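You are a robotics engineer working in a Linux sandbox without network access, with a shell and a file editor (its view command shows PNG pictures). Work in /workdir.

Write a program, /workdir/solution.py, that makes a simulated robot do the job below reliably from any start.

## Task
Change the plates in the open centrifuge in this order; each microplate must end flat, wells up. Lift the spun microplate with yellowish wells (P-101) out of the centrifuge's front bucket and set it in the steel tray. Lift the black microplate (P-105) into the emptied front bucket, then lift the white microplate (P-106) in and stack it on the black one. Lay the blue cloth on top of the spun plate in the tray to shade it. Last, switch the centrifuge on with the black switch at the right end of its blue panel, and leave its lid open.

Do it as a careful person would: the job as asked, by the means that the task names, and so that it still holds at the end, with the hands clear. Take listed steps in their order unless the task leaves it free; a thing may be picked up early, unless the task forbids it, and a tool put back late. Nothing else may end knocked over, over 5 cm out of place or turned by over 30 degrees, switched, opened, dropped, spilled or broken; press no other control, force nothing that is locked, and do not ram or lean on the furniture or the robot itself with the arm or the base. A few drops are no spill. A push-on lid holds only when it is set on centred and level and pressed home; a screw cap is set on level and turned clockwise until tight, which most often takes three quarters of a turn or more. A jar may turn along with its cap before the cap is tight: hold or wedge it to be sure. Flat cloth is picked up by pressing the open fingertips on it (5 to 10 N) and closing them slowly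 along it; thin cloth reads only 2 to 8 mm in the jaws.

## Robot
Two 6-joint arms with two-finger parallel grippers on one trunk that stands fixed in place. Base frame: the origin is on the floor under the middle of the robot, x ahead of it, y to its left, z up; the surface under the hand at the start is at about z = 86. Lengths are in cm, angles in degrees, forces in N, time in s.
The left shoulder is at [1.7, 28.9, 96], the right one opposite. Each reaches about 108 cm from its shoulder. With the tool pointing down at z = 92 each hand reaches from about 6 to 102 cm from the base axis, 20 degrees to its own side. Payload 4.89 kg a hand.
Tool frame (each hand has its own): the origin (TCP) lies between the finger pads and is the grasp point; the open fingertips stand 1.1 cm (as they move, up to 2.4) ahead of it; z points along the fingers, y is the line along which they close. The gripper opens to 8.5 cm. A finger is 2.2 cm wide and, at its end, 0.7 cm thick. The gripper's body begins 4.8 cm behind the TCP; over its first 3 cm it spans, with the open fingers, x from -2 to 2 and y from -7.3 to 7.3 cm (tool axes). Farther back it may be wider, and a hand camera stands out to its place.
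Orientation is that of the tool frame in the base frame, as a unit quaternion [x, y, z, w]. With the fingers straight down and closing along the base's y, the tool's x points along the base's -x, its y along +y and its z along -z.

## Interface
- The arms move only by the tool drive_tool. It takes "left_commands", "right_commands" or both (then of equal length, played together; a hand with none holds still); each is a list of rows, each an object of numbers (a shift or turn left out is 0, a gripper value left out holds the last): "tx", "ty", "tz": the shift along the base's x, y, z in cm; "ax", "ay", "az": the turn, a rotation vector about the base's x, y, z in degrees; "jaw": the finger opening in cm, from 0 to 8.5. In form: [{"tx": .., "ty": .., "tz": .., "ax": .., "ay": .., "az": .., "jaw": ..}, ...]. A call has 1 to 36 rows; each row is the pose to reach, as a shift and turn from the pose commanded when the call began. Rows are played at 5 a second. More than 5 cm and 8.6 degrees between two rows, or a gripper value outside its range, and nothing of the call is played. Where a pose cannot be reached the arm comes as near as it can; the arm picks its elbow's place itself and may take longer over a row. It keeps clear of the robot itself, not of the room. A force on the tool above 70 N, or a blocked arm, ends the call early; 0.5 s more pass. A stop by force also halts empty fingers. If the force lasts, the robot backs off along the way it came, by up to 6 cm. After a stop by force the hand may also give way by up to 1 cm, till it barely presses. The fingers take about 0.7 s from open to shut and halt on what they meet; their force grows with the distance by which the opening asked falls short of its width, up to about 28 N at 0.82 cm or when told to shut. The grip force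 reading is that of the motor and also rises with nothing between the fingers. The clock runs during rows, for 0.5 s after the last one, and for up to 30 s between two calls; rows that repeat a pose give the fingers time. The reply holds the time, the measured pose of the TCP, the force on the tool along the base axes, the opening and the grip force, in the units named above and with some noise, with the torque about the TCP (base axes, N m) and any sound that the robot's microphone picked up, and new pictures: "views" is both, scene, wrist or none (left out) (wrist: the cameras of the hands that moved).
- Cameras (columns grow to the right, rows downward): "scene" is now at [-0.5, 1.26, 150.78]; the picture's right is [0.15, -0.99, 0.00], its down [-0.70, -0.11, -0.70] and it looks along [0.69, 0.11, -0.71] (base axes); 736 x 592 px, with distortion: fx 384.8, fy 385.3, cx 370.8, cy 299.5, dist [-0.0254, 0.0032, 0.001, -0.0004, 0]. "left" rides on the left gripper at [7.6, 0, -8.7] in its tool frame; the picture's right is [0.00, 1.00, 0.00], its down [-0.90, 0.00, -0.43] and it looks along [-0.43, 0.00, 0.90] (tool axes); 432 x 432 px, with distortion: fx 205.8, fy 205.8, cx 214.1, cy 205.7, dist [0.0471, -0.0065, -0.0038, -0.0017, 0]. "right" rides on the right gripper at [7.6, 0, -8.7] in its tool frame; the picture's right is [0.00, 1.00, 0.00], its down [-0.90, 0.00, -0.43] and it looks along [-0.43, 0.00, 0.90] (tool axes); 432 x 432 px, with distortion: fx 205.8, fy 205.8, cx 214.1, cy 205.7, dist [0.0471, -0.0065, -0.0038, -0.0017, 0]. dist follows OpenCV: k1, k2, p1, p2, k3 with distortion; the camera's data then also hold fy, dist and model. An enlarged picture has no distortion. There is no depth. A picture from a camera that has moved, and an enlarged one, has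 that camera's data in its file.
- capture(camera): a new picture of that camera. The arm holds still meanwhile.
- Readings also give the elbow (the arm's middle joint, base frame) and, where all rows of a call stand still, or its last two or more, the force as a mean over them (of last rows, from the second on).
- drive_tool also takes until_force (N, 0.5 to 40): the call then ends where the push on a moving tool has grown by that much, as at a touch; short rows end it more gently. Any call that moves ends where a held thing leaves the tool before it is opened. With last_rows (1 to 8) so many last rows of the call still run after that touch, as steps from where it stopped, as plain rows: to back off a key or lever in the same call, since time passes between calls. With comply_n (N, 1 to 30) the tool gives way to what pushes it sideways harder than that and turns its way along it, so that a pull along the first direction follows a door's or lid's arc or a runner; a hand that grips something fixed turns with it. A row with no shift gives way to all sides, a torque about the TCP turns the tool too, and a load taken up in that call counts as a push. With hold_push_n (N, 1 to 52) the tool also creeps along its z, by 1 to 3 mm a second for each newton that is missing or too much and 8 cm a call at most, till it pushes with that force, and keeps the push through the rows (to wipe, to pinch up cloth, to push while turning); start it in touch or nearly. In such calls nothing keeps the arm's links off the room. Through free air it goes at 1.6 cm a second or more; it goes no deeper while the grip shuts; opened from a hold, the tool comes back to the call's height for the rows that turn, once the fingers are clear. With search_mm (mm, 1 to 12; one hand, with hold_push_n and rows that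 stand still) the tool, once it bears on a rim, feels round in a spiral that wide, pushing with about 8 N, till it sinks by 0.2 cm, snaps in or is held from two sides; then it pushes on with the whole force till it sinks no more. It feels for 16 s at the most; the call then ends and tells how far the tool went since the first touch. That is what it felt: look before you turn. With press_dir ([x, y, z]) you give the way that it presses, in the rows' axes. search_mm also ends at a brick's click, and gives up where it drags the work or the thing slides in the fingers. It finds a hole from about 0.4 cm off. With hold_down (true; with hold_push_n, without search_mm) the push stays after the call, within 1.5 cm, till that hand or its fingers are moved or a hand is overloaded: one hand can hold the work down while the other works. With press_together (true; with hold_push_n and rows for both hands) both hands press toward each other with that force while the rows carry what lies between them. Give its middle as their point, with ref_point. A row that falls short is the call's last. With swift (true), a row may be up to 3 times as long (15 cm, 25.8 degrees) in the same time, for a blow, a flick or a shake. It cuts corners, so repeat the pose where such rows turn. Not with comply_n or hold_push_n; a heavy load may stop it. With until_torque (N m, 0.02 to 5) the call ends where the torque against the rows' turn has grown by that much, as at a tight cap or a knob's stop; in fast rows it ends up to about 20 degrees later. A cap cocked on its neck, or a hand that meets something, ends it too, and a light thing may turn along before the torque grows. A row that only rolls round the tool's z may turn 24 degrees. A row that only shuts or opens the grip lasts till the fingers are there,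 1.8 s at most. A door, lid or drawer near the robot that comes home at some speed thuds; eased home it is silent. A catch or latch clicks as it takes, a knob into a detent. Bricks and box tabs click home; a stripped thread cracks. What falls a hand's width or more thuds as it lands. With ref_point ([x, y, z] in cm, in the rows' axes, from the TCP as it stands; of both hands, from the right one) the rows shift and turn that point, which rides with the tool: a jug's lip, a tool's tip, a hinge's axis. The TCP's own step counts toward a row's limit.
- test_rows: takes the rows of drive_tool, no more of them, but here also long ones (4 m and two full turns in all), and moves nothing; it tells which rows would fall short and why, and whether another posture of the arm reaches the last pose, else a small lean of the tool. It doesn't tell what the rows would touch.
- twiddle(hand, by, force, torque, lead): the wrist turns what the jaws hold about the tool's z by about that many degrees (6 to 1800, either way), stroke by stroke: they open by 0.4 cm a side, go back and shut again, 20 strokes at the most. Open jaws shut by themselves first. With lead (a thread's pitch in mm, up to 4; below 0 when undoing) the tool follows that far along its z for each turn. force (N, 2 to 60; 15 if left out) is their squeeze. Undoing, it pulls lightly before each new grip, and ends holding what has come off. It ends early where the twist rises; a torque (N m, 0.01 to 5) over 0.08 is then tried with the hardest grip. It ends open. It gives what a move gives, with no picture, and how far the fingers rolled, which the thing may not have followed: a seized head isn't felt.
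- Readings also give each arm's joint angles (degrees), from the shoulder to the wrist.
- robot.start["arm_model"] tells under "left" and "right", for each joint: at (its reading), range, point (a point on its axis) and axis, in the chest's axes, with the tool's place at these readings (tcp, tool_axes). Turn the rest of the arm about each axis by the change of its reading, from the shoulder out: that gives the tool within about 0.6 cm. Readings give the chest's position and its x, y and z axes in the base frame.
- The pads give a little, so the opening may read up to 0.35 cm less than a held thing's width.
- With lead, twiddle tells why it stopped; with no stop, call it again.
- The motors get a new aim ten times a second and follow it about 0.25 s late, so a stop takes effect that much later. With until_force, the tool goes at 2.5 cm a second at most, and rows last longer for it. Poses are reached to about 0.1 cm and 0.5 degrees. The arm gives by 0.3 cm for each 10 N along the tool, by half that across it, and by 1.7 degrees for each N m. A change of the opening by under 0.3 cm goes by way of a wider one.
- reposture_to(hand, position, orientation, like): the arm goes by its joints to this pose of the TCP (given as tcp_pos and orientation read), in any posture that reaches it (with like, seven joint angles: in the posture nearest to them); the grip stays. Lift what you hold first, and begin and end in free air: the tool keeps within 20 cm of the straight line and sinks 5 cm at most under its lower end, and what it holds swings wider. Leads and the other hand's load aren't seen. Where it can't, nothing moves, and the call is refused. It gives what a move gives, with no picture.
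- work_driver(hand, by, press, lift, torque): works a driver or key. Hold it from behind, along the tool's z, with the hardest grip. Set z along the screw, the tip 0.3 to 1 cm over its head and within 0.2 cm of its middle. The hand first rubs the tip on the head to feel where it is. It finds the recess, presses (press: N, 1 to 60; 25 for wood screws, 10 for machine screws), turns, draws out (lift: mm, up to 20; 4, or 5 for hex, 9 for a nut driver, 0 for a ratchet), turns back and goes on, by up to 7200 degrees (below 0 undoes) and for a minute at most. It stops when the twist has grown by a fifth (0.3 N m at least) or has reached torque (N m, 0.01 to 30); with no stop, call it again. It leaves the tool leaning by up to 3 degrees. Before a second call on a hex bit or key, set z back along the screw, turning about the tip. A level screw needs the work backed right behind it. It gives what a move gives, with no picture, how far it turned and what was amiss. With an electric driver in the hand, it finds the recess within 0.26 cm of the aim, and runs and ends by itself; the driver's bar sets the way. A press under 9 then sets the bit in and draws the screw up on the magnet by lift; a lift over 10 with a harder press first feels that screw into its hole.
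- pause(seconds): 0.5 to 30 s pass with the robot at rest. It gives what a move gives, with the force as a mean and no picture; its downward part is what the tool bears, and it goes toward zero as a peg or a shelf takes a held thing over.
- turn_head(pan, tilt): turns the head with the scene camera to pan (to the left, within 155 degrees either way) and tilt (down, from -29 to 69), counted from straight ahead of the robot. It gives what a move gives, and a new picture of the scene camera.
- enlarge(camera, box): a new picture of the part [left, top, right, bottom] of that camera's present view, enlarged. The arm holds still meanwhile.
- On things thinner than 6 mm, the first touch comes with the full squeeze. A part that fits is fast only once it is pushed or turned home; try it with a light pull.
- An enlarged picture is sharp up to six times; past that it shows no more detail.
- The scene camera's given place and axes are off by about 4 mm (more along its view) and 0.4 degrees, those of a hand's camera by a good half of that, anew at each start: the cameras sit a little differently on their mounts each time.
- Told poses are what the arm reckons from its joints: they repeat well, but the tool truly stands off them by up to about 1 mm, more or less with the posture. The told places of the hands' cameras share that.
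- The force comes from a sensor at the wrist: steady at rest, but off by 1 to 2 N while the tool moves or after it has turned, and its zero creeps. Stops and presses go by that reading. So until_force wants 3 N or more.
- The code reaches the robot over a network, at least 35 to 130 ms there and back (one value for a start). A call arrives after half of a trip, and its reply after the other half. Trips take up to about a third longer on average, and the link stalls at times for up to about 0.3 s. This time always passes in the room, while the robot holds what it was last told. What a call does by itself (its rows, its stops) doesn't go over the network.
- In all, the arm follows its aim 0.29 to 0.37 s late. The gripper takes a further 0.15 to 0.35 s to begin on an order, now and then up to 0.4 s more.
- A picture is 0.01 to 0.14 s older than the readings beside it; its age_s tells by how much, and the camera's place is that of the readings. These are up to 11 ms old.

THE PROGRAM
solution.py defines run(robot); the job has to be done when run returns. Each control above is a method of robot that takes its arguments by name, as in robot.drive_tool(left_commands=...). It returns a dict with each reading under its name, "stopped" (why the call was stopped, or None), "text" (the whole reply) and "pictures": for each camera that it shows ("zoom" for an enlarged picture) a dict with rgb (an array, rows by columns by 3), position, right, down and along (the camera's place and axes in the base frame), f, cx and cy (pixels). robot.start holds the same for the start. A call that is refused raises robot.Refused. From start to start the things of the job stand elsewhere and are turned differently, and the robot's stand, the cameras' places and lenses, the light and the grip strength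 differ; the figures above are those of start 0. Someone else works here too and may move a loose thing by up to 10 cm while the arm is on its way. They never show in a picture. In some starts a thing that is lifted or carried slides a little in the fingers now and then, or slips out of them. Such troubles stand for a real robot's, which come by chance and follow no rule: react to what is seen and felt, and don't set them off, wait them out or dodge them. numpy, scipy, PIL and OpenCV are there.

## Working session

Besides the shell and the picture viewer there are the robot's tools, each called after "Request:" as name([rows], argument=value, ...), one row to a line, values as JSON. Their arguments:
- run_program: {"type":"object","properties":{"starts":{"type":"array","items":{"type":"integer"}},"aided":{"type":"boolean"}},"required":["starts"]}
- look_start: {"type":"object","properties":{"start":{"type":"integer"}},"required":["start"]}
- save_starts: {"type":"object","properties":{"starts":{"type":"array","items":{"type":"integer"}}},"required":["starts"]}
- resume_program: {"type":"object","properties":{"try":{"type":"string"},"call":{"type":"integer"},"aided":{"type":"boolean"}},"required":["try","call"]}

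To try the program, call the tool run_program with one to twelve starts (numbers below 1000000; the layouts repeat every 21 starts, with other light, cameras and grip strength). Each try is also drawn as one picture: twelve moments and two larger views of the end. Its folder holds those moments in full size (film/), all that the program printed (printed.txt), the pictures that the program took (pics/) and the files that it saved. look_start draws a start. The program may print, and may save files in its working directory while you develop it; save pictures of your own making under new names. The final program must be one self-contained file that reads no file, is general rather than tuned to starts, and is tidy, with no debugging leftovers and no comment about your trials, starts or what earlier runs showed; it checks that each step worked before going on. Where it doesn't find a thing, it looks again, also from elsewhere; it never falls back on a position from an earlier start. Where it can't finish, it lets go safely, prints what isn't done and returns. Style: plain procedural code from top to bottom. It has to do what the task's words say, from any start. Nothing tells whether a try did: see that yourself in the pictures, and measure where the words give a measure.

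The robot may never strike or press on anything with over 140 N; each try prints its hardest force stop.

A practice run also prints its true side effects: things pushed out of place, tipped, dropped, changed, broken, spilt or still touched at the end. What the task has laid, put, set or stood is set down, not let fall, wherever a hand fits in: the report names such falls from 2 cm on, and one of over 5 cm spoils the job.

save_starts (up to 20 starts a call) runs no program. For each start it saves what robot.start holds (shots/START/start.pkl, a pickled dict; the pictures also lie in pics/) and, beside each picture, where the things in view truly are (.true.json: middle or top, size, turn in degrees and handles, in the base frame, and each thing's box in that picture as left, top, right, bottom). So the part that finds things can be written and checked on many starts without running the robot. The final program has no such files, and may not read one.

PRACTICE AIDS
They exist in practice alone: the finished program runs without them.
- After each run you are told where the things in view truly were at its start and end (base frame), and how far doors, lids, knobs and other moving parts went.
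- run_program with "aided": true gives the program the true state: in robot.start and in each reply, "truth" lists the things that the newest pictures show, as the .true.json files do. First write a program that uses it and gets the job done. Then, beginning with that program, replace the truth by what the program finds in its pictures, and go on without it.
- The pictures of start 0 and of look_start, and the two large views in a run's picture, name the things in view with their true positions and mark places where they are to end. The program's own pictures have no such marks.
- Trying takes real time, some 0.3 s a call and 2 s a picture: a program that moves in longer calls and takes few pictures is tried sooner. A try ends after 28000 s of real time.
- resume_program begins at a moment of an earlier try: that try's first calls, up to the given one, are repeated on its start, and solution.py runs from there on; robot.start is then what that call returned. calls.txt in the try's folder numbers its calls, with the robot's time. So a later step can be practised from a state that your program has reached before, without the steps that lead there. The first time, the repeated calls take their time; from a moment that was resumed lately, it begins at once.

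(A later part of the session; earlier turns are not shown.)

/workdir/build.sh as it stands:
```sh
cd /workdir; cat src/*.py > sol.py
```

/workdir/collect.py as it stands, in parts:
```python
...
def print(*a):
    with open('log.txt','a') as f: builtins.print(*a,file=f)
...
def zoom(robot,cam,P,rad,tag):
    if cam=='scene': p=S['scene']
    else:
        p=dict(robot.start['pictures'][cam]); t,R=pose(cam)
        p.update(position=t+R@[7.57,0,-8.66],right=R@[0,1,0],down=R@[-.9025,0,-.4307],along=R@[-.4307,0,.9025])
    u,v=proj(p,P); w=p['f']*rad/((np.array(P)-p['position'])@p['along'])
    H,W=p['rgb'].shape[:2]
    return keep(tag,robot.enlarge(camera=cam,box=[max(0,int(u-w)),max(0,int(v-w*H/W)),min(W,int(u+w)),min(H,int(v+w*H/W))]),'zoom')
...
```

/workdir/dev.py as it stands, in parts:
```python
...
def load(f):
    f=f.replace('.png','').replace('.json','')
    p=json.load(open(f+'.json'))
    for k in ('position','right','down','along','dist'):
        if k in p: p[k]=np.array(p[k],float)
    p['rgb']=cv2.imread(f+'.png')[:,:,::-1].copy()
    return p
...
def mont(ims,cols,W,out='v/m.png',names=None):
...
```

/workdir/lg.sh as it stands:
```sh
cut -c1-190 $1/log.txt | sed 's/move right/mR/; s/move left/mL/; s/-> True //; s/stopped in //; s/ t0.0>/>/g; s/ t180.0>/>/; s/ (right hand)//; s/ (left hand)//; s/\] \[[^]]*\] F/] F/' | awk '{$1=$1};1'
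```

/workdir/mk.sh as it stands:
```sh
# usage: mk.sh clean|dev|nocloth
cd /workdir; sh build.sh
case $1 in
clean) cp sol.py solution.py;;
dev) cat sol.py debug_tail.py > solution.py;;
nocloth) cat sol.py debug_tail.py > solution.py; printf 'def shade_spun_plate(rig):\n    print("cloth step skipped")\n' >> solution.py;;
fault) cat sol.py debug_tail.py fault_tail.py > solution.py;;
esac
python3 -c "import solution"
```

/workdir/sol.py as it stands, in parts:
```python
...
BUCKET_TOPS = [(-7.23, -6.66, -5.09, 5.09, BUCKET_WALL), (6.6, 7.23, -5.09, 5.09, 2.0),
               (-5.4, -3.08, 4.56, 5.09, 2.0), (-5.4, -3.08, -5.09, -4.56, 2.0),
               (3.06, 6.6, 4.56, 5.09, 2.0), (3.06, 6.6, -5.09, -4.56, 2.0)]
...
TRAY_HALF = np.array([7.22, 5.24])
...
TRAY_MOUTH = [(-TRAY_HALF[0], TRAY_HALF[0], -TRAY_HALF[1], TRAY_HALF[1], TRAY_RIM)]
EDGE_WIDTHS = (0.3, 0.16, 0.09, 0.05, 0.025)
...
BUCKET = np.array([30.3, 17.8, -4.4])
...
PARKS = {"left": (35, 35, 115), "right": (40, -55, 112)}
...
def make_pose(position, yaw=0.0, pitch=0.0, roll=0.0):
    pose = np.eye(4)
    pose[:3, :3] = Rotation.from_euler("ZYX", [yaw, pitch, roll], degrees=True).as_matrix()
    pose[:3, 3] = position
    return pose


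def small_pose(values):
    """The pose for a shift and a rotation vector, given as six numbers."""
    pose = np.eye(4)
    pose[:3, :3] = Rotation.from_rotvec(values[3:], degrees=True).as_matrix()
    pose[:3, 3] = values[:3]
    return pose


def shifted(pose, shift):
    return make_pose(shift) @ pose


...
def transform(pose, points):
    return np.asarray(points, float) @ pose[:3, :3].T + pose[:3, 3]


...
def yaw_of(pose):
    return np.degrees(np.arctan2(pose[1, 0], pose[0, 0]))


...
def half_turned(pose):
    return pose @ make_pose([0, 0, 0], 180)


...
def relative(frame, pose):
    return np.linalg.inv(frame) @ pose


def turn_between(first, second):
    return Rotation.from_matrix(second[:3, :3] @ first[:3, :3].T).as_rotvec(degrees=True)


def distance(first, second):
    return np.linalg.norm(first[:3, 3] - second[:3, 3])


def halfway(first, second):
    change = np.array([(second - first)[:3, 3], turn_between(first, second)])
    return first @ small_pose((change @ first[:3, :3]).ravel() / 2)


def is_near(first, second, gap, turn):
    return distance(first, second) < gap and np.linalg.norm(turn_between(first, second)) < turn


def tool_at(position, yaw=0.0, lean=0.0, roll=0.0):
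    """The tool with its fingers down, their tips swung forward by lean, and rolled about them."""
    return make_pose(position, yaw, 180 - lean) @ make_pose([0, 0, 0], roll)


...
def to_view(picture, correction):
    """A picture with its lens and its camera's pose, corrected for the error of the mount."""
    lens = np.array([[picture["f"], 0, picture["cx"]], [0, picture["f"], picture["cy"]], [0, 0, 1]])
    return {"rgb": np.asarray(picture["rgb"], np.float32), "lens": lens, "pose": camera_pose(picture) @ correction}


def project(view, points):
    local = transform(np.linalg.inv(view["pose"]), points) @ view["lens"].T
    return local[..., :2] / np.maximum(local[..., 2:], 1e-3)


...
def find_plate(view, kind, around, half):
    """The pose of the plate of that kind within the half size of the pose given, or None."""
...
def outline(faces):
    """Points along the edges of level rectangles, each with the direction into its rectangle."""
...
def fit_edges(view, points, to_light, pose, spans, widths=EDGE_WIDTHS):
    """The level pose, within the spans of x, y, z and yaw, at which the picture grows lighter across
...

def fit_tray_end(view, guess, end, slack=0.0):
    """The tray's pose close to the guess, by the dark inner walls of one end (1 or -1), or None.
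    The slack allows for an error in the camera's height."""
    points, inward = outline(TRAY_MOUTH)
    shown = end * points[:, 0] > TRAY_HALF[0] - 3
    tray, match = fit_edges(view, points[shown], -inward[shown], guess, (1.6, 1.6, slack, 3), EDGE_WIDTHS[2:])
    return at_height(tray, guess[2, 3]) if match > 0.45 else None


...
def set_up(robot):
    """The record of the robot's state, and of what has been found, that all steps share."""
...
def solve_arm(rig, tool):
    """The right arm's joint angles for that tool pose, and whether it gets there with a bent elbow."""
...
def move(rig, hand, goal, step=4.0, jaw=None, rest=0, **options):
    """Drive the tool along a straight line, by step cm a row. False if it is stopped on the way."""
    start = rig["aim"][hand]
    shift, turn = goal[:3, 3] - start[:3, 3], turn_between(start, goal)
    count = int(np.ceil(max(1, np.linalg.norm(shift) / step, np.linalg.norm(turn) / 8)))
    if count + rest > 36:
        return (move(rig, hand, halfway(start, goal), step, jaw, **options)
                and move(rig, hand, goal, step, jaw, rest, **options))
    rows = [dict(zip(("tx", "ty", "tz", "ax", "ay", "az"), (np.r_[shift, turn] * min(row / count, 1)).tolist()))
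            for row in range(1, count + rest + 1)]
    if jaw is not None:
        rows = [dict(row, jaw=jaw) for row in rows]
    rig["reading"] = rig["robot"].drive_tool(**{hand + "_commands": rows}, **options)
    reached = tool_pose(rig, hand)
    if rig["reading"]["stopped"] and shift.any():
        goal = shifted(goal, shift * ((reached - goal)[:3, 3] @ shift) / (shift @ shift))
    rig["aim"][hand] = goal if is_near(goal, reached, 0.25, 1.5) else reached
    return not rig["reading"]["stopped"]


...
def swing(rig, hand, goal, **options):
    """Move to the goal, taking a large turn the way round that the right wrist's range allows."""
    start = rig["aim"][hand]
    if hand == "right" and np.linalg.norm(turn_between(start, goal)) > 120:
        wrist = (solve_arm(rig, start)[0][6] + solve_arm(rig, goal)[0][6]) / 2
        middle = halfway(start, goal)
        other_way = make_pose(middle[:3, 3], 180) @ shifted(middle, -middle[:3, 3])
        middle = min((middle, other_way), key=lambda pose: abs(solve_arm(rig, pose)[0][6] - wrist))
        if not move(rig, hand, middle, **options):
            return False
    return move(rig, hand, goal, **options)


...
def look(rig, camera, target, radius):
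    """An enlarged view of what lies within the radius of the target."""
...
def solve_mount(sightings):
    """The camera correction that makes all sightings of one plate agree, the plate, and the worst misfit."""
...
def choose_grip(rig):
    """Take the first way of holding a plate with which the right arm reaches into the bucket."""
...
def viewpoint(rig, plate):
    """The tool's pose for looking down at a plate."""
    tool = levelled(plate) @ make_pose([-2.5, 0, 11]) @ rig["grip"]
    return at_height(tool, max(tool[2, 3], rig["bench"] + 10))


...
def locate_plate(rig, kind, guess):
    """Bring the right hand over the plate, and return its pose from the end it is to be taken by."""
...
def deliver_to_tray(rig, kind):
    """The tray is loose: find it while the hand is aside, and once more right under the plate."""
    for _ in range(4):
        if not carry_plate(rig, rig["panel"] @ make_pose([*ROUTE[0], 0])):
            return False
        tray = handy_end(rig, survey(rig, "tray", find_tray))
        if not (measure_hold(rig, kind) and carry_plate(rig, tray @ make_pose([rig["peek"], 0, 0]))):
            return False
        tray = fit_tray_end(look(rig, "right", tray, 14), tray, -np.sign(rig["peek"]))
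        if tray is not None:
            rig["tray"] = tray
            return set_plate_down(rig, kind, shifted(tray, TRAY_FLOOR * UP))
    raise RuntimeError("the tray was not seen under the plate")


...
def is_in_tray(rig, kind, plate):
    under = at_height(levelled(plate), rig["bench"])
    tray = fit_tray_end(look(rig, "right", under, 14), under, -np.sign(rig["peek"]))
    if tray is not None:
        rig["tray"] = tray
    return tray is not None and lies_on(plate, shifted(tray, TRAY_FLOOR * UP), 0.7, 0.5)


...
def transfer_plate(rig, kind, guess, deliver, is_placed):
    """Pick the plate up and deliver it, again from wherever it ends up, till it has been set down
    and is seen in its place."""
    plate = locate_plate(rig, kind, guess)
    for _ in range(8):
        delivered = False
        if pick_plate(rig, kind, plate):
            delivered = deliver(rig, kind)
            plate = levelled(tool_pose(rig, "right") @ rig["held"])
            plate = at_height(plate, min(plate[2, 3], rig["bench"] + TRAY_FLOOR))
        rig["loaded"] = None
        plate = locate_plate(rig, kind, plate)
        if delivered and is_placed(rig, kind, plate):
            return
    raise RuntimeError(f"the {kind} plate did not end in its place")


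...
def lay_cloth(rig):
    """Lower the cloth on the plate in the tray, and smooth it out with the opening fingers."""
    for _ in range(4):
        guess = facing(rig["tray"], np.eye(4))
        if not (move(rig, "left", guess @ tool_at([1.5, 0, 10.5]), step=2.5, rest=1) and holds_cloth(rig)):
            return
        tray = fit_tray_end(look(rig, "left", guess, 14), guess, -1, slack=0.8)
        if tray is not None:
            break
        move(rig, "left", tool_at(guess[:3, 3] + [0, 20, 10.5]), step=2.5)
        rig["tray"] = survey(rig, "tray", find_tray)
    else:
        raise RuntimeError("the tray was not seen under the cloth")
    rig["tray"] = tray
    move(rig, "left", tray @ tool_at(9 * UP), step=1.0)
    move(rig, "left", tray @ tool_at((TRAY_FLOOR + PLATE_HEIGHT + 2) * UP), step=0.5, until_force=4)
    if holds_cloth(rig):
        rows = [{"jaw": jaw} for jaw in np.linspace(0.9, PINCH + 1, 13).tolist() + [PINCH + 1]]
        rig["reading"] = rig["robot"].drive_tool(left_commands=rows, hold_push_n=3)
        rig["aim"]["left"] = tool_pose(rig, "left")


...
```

```bash
cd /workdir && for s in 84 105; do sh lg.sh runs/014_start$s | grep -E "find_panel|fit_edges" | sed -n 3,6p | cut -c1-110; done; sh lg.sh runs/014_start70 | grep -B3 "lies_on" | grep -v "^mR" | head -15 | cut -c1-110; for s in 97 105; do sh lg.sh runs/014_start$s | grep -B1 -m1 "< pick_plate -> False" | cut -c1-110; done
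cat > t9.py <<'E'
from dev import load, np, glob, cv2, mont
from sol import *
ims=[]
for d in ('014_start84','014_start105'):
    for f in sorted(glob.glob(f'runs/{d}/pics/*zoom.png')):
        p=load(f)
        if p['position'][0]>85: break
    v=to_view(p,np.eye(4)); ims.append(p['rgb'])
fs=sorted(glob.glob(f'runs/014_start70/pics/*zoom.png'))
fs=[f for f in fs[10:] if 15<load(f)['position'][0]<35 and load(f)['position'][2]>102]
print(fs[:6]); ims+=[load(f)['rgb'] for f in fs[:2]]
mont(ims,4,450)
E
python3 t9.py
```

```text
find_panel <76.81 -32.52 85.68 y-0.4> 16 -> <77.40 -32.72 85.68 y0.2>
fit_edges . . -> (<107.49 -14.91 81.42 y0.0>,0.34)
fit_edges . . -> (<107.54 -14.91 81.36 y0.3>,0.28)
fit_edges . . -> (<107.61 -15.00 81.46 y0.2>,0.77)
find_panel <77.62 -33.32 85.62 y-0.1> 16 -> <77.37 -32.78 85.62 y0.2>
fit_edges . . -> (<107.42 -15.00 81.50 y0.2>,0.34)
fit_edges . . -> (<107.56 -14.92 81.33 y0.2>,0.27)
fit_edges . . -> (<107.61 -14.95 81.18 y0.3>,0.81)
find_plate spun <38.20 0.12 86.41 y-2.3> -> <38.36 0.10 86.32 y-2.2>
< locate_plate -> <38.30 0.10 86.41 y-2.2>
fit_edges . . -> (<39.18 0.12 86.01 y-2.5>,0.59)
lies_on <39.18 0.12 86.41 y-2.5> 0.70 -> False
--
find_plate spun <38.26 0.14 86.40 y-2.1> -> <38.29 0.16 86.32 y-2.0>
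< locate_plate -> <38.22 0.16 86.41 y-2.0>
fit_edges . . -> (<39.09 0.08 86.01 y-2.1>,0.63)
lies_on <39.09 0.08 86.41 y-2.1> 0.70 -> False
--
find_plate spun <38.23 0.12 86.40 y-2.3> -> <38.35 0.10 86.30 y-2.0>
< locate_plate -> <38.27 0.10 86.41 y-2.0>
fit_edges . . -> (<38.18 0.10 86.01 y-2.3>,0.90)
lies_on <38.18 0.10 86.41 y-2.3> 0.70
--
find_plate black <45.16 -19.05 85.92 y-0.2> -> <52.64 -23.35 85.87 y0.5>
< pick_plate -> False
mR <56.53 -31.95 91.47 y-69.2 t141.0> t=137.1 err=[ 0. 0.05 -0.04] F=[-0.5, 0.0, -0.6] jaw=6.92
< pick_plate -> False
['runs/014_start70/pics/051_zoom.png', 'runs/014_start70/pics/052_zoom.png', 'runs/014_start70/pics/075_zoom.png', 'runs/014_start70/pics/076_zoom.png', 'runs/014_start70/pics/099_zoom.png', 'runs/014_start70/pics/100_zoom.png']
```

View /workdir/v/m.png

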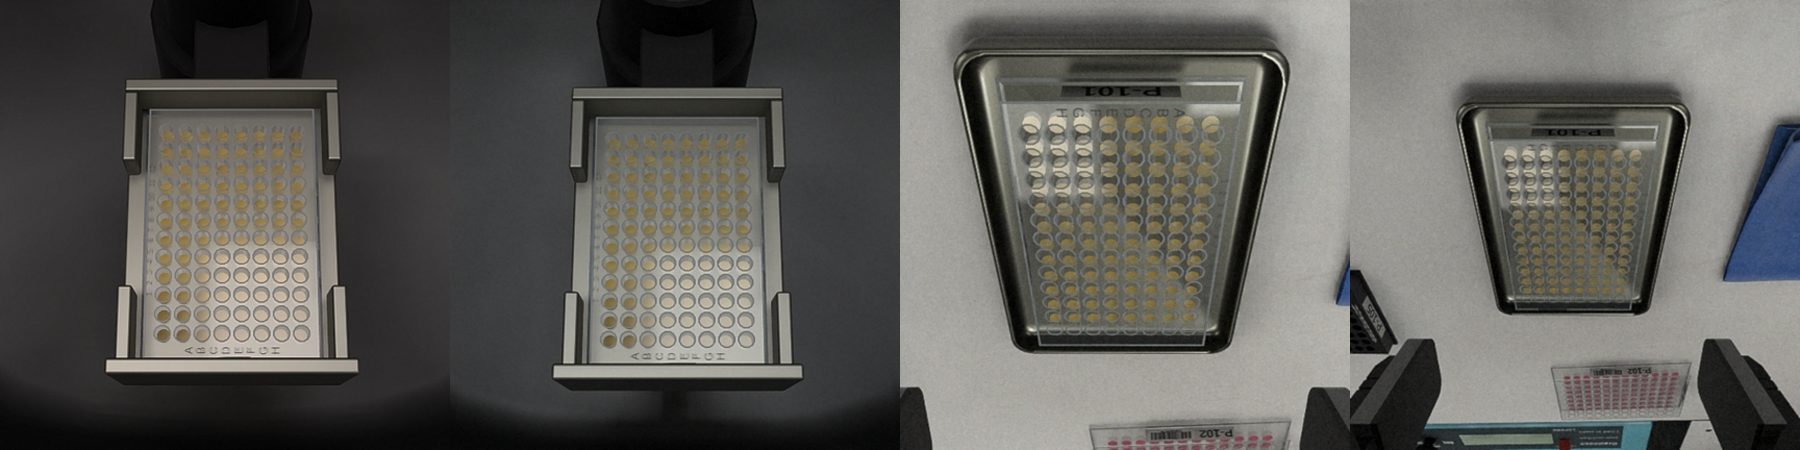

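```bash
cd /workdir && cat > mkset.py <<'E'
# pair the logged fits with their pictures; redo the camera calibration from the pictures
from dev import load, np, glob, pickle
from sol import *
import re
from multiprocessing import Pool
def P(s): x,y,z,a=re.search(r'<(\S+) (\S+) (\S+) y(\S+) ',s).groups(); return make_pose([float(x),float(y),float(z)],float(a))
def one(d):
    L=[l.strip() for l in open(d+'/log.txt')]; fs=sorted(glob.glob(d+'/pics/*zoom.png')); i=0; out=[]; sight=[]; cal=None; ctx=None; pf=None
    for n,l in enumerate(L):
        if l.startswith('>') : ctx=l.split()[1]
        if l.startswith('solve_mount'): cal=solve_mount(sight[-5:])[0]
        if l.startswith('find_') or l.startswith('fit_edges') and not L[n+1].startswith('find_tray'):
            f=fs[i]; i+=1
            if ctx=='calibrate_hand_camera' and cal is None and l.startswith('find_plate'):
                v=to_view(load(f),np.eye(4))
                if v['pose'][2,3]<140 and 'None' not in l: sight.append((v['pose'],find_plate(v,'white',P(l),12)))
            if l.startswith('find_panel') and cal is not None and pf is None: pf=P(l.split('->')[1])@make_pose(BUCKET)
            if l.startswith('fit_edges'): out.append(dict(f=f,ctx=ctx,cal=cal,res=P(l),m=float(l.rsplit(',',1)[1][:-1]),guess=pf,prev=L[n-1]))
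    return out
if __name__=='__main__':
    with Pool(8) as p: R=sum(p.map(one,sorted(glob.glob('runs/01[1-4]_start*'))),[])
    pickle.dump(R,open('fits.pkl','wb')); import collections; print(collections.Counter(r['ctx'] for r in R))
E
nproc; OMP_NUM_THREADS=1 python3 mkset.py
cat > t10.py <<'E'
from dev import load, np, glob, pickle, cv2, mont
from sol import *
R=pickle.load(open('fits.pkl','rb'))
ims=[]
for r in R:
    if r['ctx']=='measure_bucket' and r['res'][0,3]>105:
        v=to_view(load(r['f']),r['cal']); pts,inw=outline(BUCKET_TOPS)
        b,m=fit_edges(v,pts,inw,r['guess'],(2,2,.8,4))
        t=make_pose([107.7,-15,81.2]); b2,m2=fit_edges(v,pts,inw,t,(.2,.2,.3,.5),EDGE_WIDTHS[3:])
        print(r['f'][5:-9],r['m'],b[:3,3].round(2),round(m,2),'| fine',b2[:3,3].round(2),round(m2,2))
        if r['m']<.45:
            im=cv2.resize(v['rgb'].astype(np.uint8),None,fx=3,fy=3,interpolation=cv2.INTER_CUBIC)
            for q in project(v,transform(b,pts)): cv2.circle(im,tuple((q*3+1.5).astype(int)),2,(255,0,0),-1)
            q=project(v,transform(b,pts))*3; lo=(q.min(0)-40).astype(int).clip(0); hi=(q.max(0)+40).astype(int); ims.append(im[lo[1]:hi[1],lo[0]:hi[0]])
mont(ims[:2],2,700)
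E
python3 t10.py
```

```text
2
Counter({'measure_bucket': 78, 'deliver_to_tray': 40, 'locate_plate': 39, 'lay_cloth': 37})
011_start42/pics/026 0.72 [107.75 -15.05  81.3 ] 0.73 | fine [107.74 -15.04  81.31] 0.76
011_start42/pics/100 0.85 [107.71 -15.03  81.3 ] 0.84 | fine [107.72 -15.04  81.28] 0.82
012_start63/pics/026 0.76 [107.75 -15.05  81.12] 0.71 | fine [107.76 -15.04  81.09] 0.73
012_start63/pics/088 0.88 [107.76 -15.05  81.07] 0.87 | fine [107.76 -15.06  81.09] 0.88
014_start105/pics/025 0.34 [107.42 -15.    81.5 ] 0.34 | fine [107.48 -14.98  81.42] 0.34
014_start105/pics/028 0.27 [107.56 -14.91  81.33] 0.27 | fine [107.58 -14.9   81.31] 0.27
014_start105/pics/032 0.81 [107.61 -14.95  81.22] 0.75 | fine [107.6  -14.96  81.24] 0.76
014_start105/pics/094 0.87 [107.63 -15.01  81.15] 0.85 | fine [107.62 -15.02  81.2 ] 0.88
014_start84/pics/025 0.34 [107.5  -14.91  81.42] 0.34 | fine [107.52 -14.9   81.39] 0.35
014_start84/pics/028 0.28 [107.4  -14.97  81.52] 0.24 | fine [107.58 -14.9   81.31] 0.27
014_start84/pics/032 0.77 [107.62 -14.98  81.44] 0.76 | fine [107.62 -15.    81.42] 0.79
014_start84/pics/094 0.88 [107.66 -15.    81.25] 0.88 | fine [107.64 -15.    81.28] 0.87
```

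View /workdir/v/m.png

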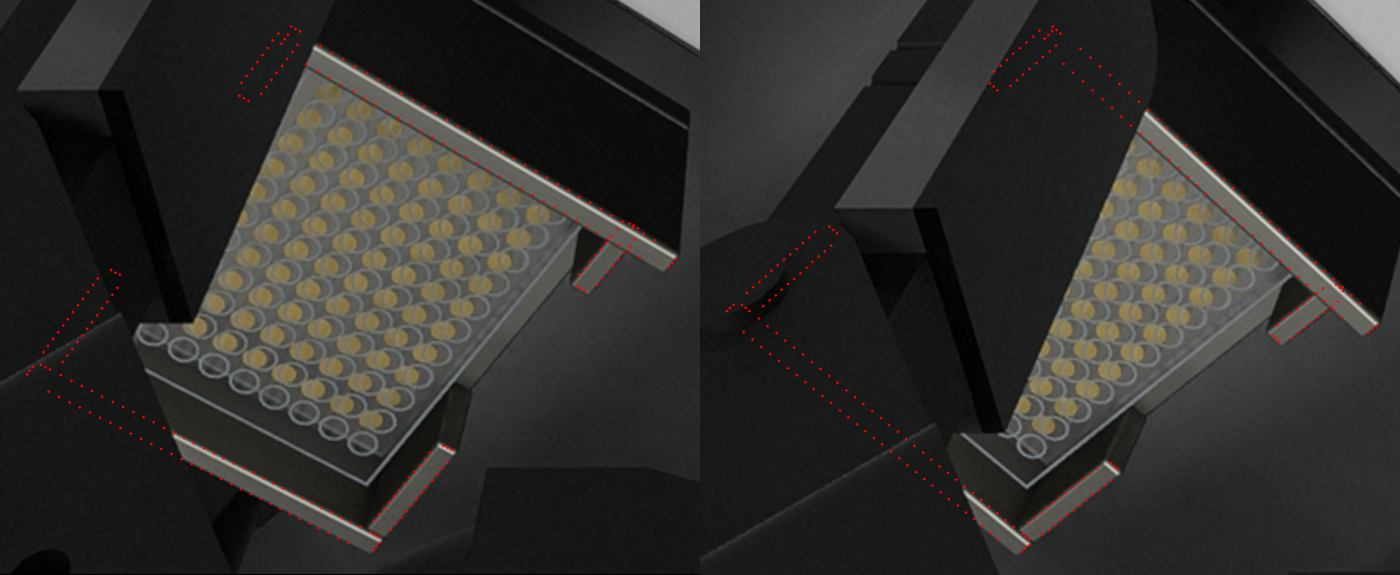

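```bash
cd /workdir && for s in 014_start105 014_start84 012_start63; do grep -B2 -A7 -m1 "> measure_bucket" runs/$s/log.txt | grep move | cut -c1-260; echo; done; python3 - <<'E'
import pickle,numpy as np
from sol import *
class R: start=pickle.load(open('shots/21/start.pkl','rb'))
rig=set_up(R); print(rig['arm']['range'])
np.set_printoptions(precision=1,suppress=True)
panel=make_pose([77.4,-32.75,85.65],.2); rig['bucket']=panel@make_pose(BUCKET); choose_grip(rig)
s=make_pose([77.6,-33.3,85.6],-.1)@tool_at((2.5,14,17)); g=viewpoint(rig,rig['bucket']); m=halfway(s,g); o=make_pose(m[:3,3],180)@shifted(m,-m[:3,3])
for p in (s,g,m,o,half_turned(m)): print(solve_arm(rig,p),p[:3,2])
E
```

```text
  move right <80.15 -19.32 103.00 y179.9 t180.0> -> True t=27.1 err=[-0.01  0.04  0.  ] [0.  0.  0.1] F=[-0.3, 0.6, -0.3] jaw=8.53  
   move right <92.03 -17.11 99.51 y-83.2 t152.7> -> True t=29.1 err=[-7.59 -1.45  2.19] [  0.2 -19.6 -57.9] F=[-2.1, 2.2, -1.0] jaw=8.53  
   move right <103.91 -14.89 96.02 y0.2 t141.0> -> True t=30.0 err=[-19.23  -3.65   5.45] [  35.1   14.3 -139.8] F=[-1.8, 2.4, -1.5] jaw=8.53  
   move right <92.79 -15.21 100.25 y-75.8 t154.4> -> True t=32.0 err=[-7.79 -3.2   1.12] [ 17.    6.8 -66.4] F=[-2.3, 1.2, -1.8] jaw=8.53  
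   move right <100.91 -11.89 99.02 y0.2 t141.0> -> True t=33.2 err=[-15.24  -6.26   2.12] [  32.7   13.1 -128.6] F=[-2.4, 2.2, -1.7] jaw=8.53  
   move right <91.29 -16.52 102.08 y-70.3 t153.0> -> True t=36.8 err=[ 0.    0.09 -0.03] [0.3 0.  0.1] F=[-4.1, 3.4, -4.2] jaw=8.53  

  move right <79.42 -18.54 103.00 y179.6 t180.0> -> True t=27.4 err=[-0.04  0.05 -0.08] [-0.2  0.1 -0. ] F=[-0.4, 0.2, 0.0] jaw=8.52  
   move right <91.68 -16.69 99.54 y-83.4 t152.8> -> True t=29.5 err=[-7.68 -1.2   2.  ] [  0.1 -19.  -56.5] F=[1.4, 1.2, 0.0] jaw=8.52  
   move right <103.95 -14.84 96.08 y0.2 t141.0> -> True t=30.4 err=[-19.65  -2.94   5.25] [  34.    14.7 -138.7] F=[2.3, 1.3, 0.1] jaw=8.52  
   move right <92.62 -14.81 100.21 y-75.0 t154.4> -> True t=31.9 err=[-7.99 -2.89  1.05] [ 16.2   6.9 -65.2] F=[2.4, 2.0, 0.3] jaw=8.52  
   move right <100.95 -11.84 99.08 y0.2 t141.0> -> True t=33.0 err=[-15.67  -5.67   1.91] [  32.    13.6 -127.2] F=[3.0, 1.7, -0.1] jaw=8.52  
   move right <91.11 -16.18 102.04 y-69.5 t153.0> -> True t=36.5 err=[0.1  0.04 0.06] [-0.4  0.1  0.2] F=[7.5, 4.5, 0.3] jaw=8.52  

  move right <80.44 -18.84 103.00 y-179.8 t180.0> -> True t=27.6 err=[0.02 0.13 0.01] [-0.   0.2  0.2] F=[-0.2, -0.6, -0.2] jaw=8.52  
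   move right <92.23 -16.96 99.46 y-96.7 t152.7> -> True t=31.3 err=[ 0.03  0.06 -0.01] [-0.2  0.2 -0.1] F=[1.8, -1.5, 2.3] jaw=8.52  
   move right <104.02 -15.08 95.92 y-0.1 t141.0> -> True t=34.8 err=[ 0.03  0.04 -0.02] [ 0.1 -0.2 -0. ] F=[3.3, -1.5, 3.1] jaw=8.52  
   move right <104.06 -15.03 95.92 y-0.1 t141.0> -> True t=36.7 err=[-0.02 -0.01 -0.01] [ 0.1 -0.2 -0. ] F=[3.3, -1.5, 3.5] jaw=8.52  

[[-170.0, 170.0], [-95.0, 112.0], [0.0, 0.0], [2.0, 164.0], [-66.0, 273.0], [-170.0, 170.0], [-175.0, 175.0]]
(array([ 7.1, 39.8,  0. , 52.9, 92.7, 90. ,  7.2]), np.True_) [ 0. -0. -1.]
(array([   9.3,   67.2,    0. ,   28.5,  134.3,   95.7, -172.9]), np.True_) [ 0.6  0.  -0.8]
(array([  2.5,  47.3,   0. ,  53.6, 121.2,  71.3,  92.4]), np.True_) [ 0.3  0.3 -0.9]
(array([ 11.1,  70.5,   0. ,   2. ,  61.5, 105.6, -82.6]), np.False_) [-0.3 -0.3 -0.9]
(array([  2.5,  47.3,   0. ,  53.6, 121.2,  71.3, -87.6]), np.True_) [ 0.3  0.3 -0.9]
```

```bash
cd /workdir && cat > t11.py <<'E'
from dev import load, np, glob, pickle, cv2, mont
from sol import *
R=pickle.load(open('fits.pkl','rb')); out=[]
pts,inw=outline(TRAY_MOUTH)
for r in R:
    if r['ctx']=='deliver_to_tray' and r['m']>.5: ref=r['res']
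    if r['ctx']=='locate_plate':
        v=to_view(load(r['f']),r['cal']); row=[]
        for sel in (np.ones(len(pts),bool),):
            t,m=fit_edges(v,pts[sel],-inw[sel],shifted(ref,(.3,-.2,0)),(1.6,1.6,0,3),EDGE_WIDTHS[2:]); row+=[distance(t,ref),m]
        far=np.sign(-relative(ref,v['pose'])[0,3]); sel=far*pts[:,0]>TRAY_HALF[0]-3
        t,m=fit_edges(v,pts[sel],-inw[sel],shifted(ref,(.3,-.2,0)),(1.6,1.6,0,3),EDGE_WIDTHS[2:]); row+=[distance(t,ref),m]
        out.append(row+[distance(r['res'],ref),r['m']])
o=np.array(out); print('whole d,m | far d,m | near d,m'); print(np.sort(o,axis=0)[[0,1,2,len(o)//2,-3,-2,-1]].round(2))
E
python3 t11.py
```

```text
whole d,m | far d,m | near d,m
[[0.01 0.7  0.01 0.74 0.01 0.59]
 [0.01 0.71 0.02 0.76 0.01 0.63]
 [0.02 0.73 0.02 0.77 0.01 0.8 ]
 [0.05 0.85 0.09 0.87 0.04 0.93]
 [0.09 0.98 0.17 1.   0.09 1.  ]
 [0.09 0.98 0.18 1.   0.87 1.  ]
 [0.09 0.99 0.19 1.   0.98 1.  ]]
```

```bash
cd /workdir && python3 - <<'E'
def sub(f,a,b,n=1):
    s=open(f).read(); assert s.count(a)==n,(f,a,s.count(a)); open(f,'w').write(s.replace(a,b))
sub('src/d_edges.py','''def fit_tray_end(view, guess, end, slack=0.0):
    """The tray's pose close to the guess, by the dark inner walls of one end (1 or -1), or None.
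    The slack allows for an error in the camera's height."""
    points, inward = outline(TRAY_MOUTH)
    shown = end * points[:, 0] > TRAY_HALF[0] - 3
''','''def fit_tray(view, guess, end=0, slack=0.0):
    """The tray's pose close to the guess, by its dark inner walls, or None. Where only one end shows,
    end names it (1 or -1). The slack allows for an error in the camera's height."""
    points, inward = outline(TRAY_MOUTH)
    shown = (end == 0) | (end * points[:, 0] > TRAY_HALF[0] - 3)
''')
g='src/g_job.py'
sub(g,'fit_tray_end(look(rig, "right", under, 14), under, -np.sign(rig["peek"]))','fit_tray(look(rig, "right", under, 14), under)')
sub(g,'fit_tray_end(look(rig, "right", tray, 14), tray, -np.sign(rig["peek"]))','fit_tray(look(rig, "right", tray, 14), tray, end=-np.sign(rig["peek"]))')
sub(g,'fit_tray_end(look(rig, "left", guess, 14), guess, -1, slack=0.8)','fit_tray(look(rig, "left", guess, 14), guess, end=-1, slack=0.8)')
f='src/f_move.py'
sub(f,'''False if it is stopped on the way."""''','''False if it is stopped or falls short."""''')
sub(f,'''    return not rig["reading"]["stopped"]
''','''    return not rig["reading"]["stopped"] and is_near(goal, reached, 1.5, 6)
''')
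sub(f,'''    if hand == "right" and np.linalg.norm(turn_between(start, goal)) > 120:
''','''    turn = turn_between(start, goal)
    if hand == "right" and np.linalg.norm(turn) > 120:
''')
sub(f,'''make_pose(middle[:3, 3], 180) @ shifted(middle, -middle[:3, 3])''','''middle @ small_pose([0, 0, 0, *180 * turn @ middle[:3, :3] / np.linalg.norm(turn)])''')
E
sh mk.sh dev; python3 - <<'E'
import pickle,numpy as np,sol
from sol import *
class R: start=pickle.load(open('shots/21/start.pkl','rb'))
rig=set_up(R); np.set_printoptions(precision=1,suppress=True)
panel=make_pose([77.4,-32.75,85.65],.2); rig['bucket']=panel@make_pose(BUCKET); choose_grip(rig)
def mv(rig,h,g,**k): print('  ',g[:3,3],round(yaw_of(g)),g[:3,2],*solve_arm(rig,g)); rig['aim'][h]=g; return True
sol.move=mv
for yaw in (-.4,.6):
    rig['aim']['right']=make_pose([77.6,-33.3,85.6],yaw)@tool_at((2.5,14,17)); swing(rig,'right',viewpoint(rig,rig['bucket'])); swing(rig,'right',tool_at(PARKS['right']))
rig['aim']['right']=tool_at([50,-30,91],-100,20); swing(rig,'right',tool_at([50,-10,91],100,20))
E
grep -hE "^ *move" runs/01[1-4]_start*/log.txt | grep "> True" | python3 -c "
import sys,re,numpy as np
for l in sys.stdin:
    e,t=[np.linalg.norm(np.array(x.split(),float)) for x in re.search(r'err=\[(.*?)\] \[(.*?)\]',l).groups()]
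    if e>.6 or t>2: print(l.strip()[:75],round(e,1),round(t,1))"
```

```text
   [ 92.1 -17.1  99.3] -97 [ 0.3 -0.3 -0.9] [ 13.8  55.9   0.   36.4 106.6 113.6 -75.8] True
   [103.9 -14.9  96. ] 0 [ 0.6  0.  -0.8] [   9.3   67.2    0.    28.5  134.3   95.7 -172.9] True
   [ 72.  -34.9 104. ] -97 [ 0.3 -0.3 -0.9] [  1.7  17.5   0.   93.8 130.3 110.  -88.4] True
   [ 40. -55. 112.] 180 [ 0.  0. -1.] [-42.5 -21.2   0.  110.3  89.2  90.  -42.5] True
   [ 91.9 -17.1  99.3] -96 [ 0.3 -0.3 -0.9] [ 13.8  55.6   0.   36.9 106.9 113.4 -76.3] True
   [103.9 -14.9  96. ] 0 [ 0.6  0.  -0.8] [   9.3   67.2    0.    28.5  134.3   95.7 -172.9] True
   [ 72.  -34.9 104. ] -97 [ 0.3 -0.3 -0.9] [  1.7  17.5   0.   93.8 130.3 110.  -88.4] True
   [ 40. -55. 112.] 180 [ 0.  0. -1.] [-42.5 -21.2   0.  110.3  89.2  90.  -42.5] True
   [ 50. -20.  91.] 180 [ 0.3 -0.  -0.9] [ 13.    3.9   0.  131.7 155.1  94.4  12.2] True
   [ 50. -10.  91.] -80 [-0.1  0.3 -0.9] [ 12.6  11.7   0.  116.2 128.8  70.  -87.3] True
move right <92.03 -17.11 99.51 y-83.2 t152.7> -> True t=29.1 err=[-7.59 -1. 8.0 61.1
move right <103.91 -14.89 96.02 y0.2 t141.0> -> True t=30.0 err=[-19.23  -3 20.3 144.8
move right <92.79 -15.21 100.25 y-75.8 t154.4> -> True t=32.0 err=[-7.79 -3 8.5 68.9
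move right <100.91 -11.89 99.02 y0.2 t141.0> -> True t=33.2 err=[-15.24  -6 16.6 133.3
move right <91.68 -16.69 99.54 y-83.4 t152.8> -> True t=29.5 err=[-7.68 -1. 8.0 59.6
move right <103.95 -14.84 96.08 y0.2 t141.0> -> True t=30.4 err=[-19.65  -2 20.6 143.6
move right <92.62 -14.81 100.21 y-75.0 t154.4> -> True t=31.9 err=[-7.99 -2 8.6 67.5
move right <100.95 -11.84 99.08 y0.2 t141.0> -> True t=33.0 err=[-15.67  -5 16.8 131.9
```

```bash
cd /workdir && python3 - <<'E'
def sub(f,a,b,n=1):
    s=open(f).read(); assert s.count(a)==n,(f,a,s.count(a)); open(f,'w').write(s.replace(a,b))
sub('src/g_job.py','''        rig["loaded"] = None
        plate = locate_plate(rig, kind, plate)
''','''        if rig["loaded"] and not delivered:
            print(f"The {kind} plate slipped out of the fingers.")
        rig["loaded"] = None
        plate = locate_plate(rig, kind, plate)
''')
open('build.sh','w').write('''cd /workdir; python3 -c "
import glob
open('sol.py','w').write('\\n\\n\\n'.join(open(f).read().strip() for f in sorted(glob.glob('src/*.py')))+'\\n')"
''')
E
sh mk.sh clean; wc -l solution.py; awk 'length>120' solution.py | wc -l; grep -nE "open\(|print\(|truth|pickle" solution.py; python3 - <<'E'
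import ast,builtins,re
s=open('/workdir/solution.py').read(); t=ast.parse(s)
names={n.id for n in ast.walk(t) if isinstance(n,ast.Name) and isinstance(n.ctx,ast.Load)}
stored={n.id for n in ast.walk(t) if isinstance(n,ast.Name) and isinstance(n.ctx,ast.Store)}|{n.name for n in ast.walk(t) if isinstance(n,(ast.FunctionDef,ast.alias,ast.ExceptHandler))}|{n.arg for n in ast.walk(t) if isinstance(n,ast.arg)}
print('undefined',names-stored-set(dir(builtins))-{'np'},'unused',stored-names); print(len(re.findall(r'\n\n\n\n',s)))
E
md5sum solution.py
```

```text
1083 solution.py
0
931:            print(f"The {kind} plate slipped out of the fingers.")
1076:            print(f"Stopped because {trouble}. Not done: {'; '.join(name for name, _ in steps[number:])}.")
1079:        print("The plates are changed, the spun one is shaded and the centrifuge is on.")
undefined set() unused {'numpy', '_', 'run'}
0
6f9472243e70045714c1a7819cf1ce2b  solution.py
```

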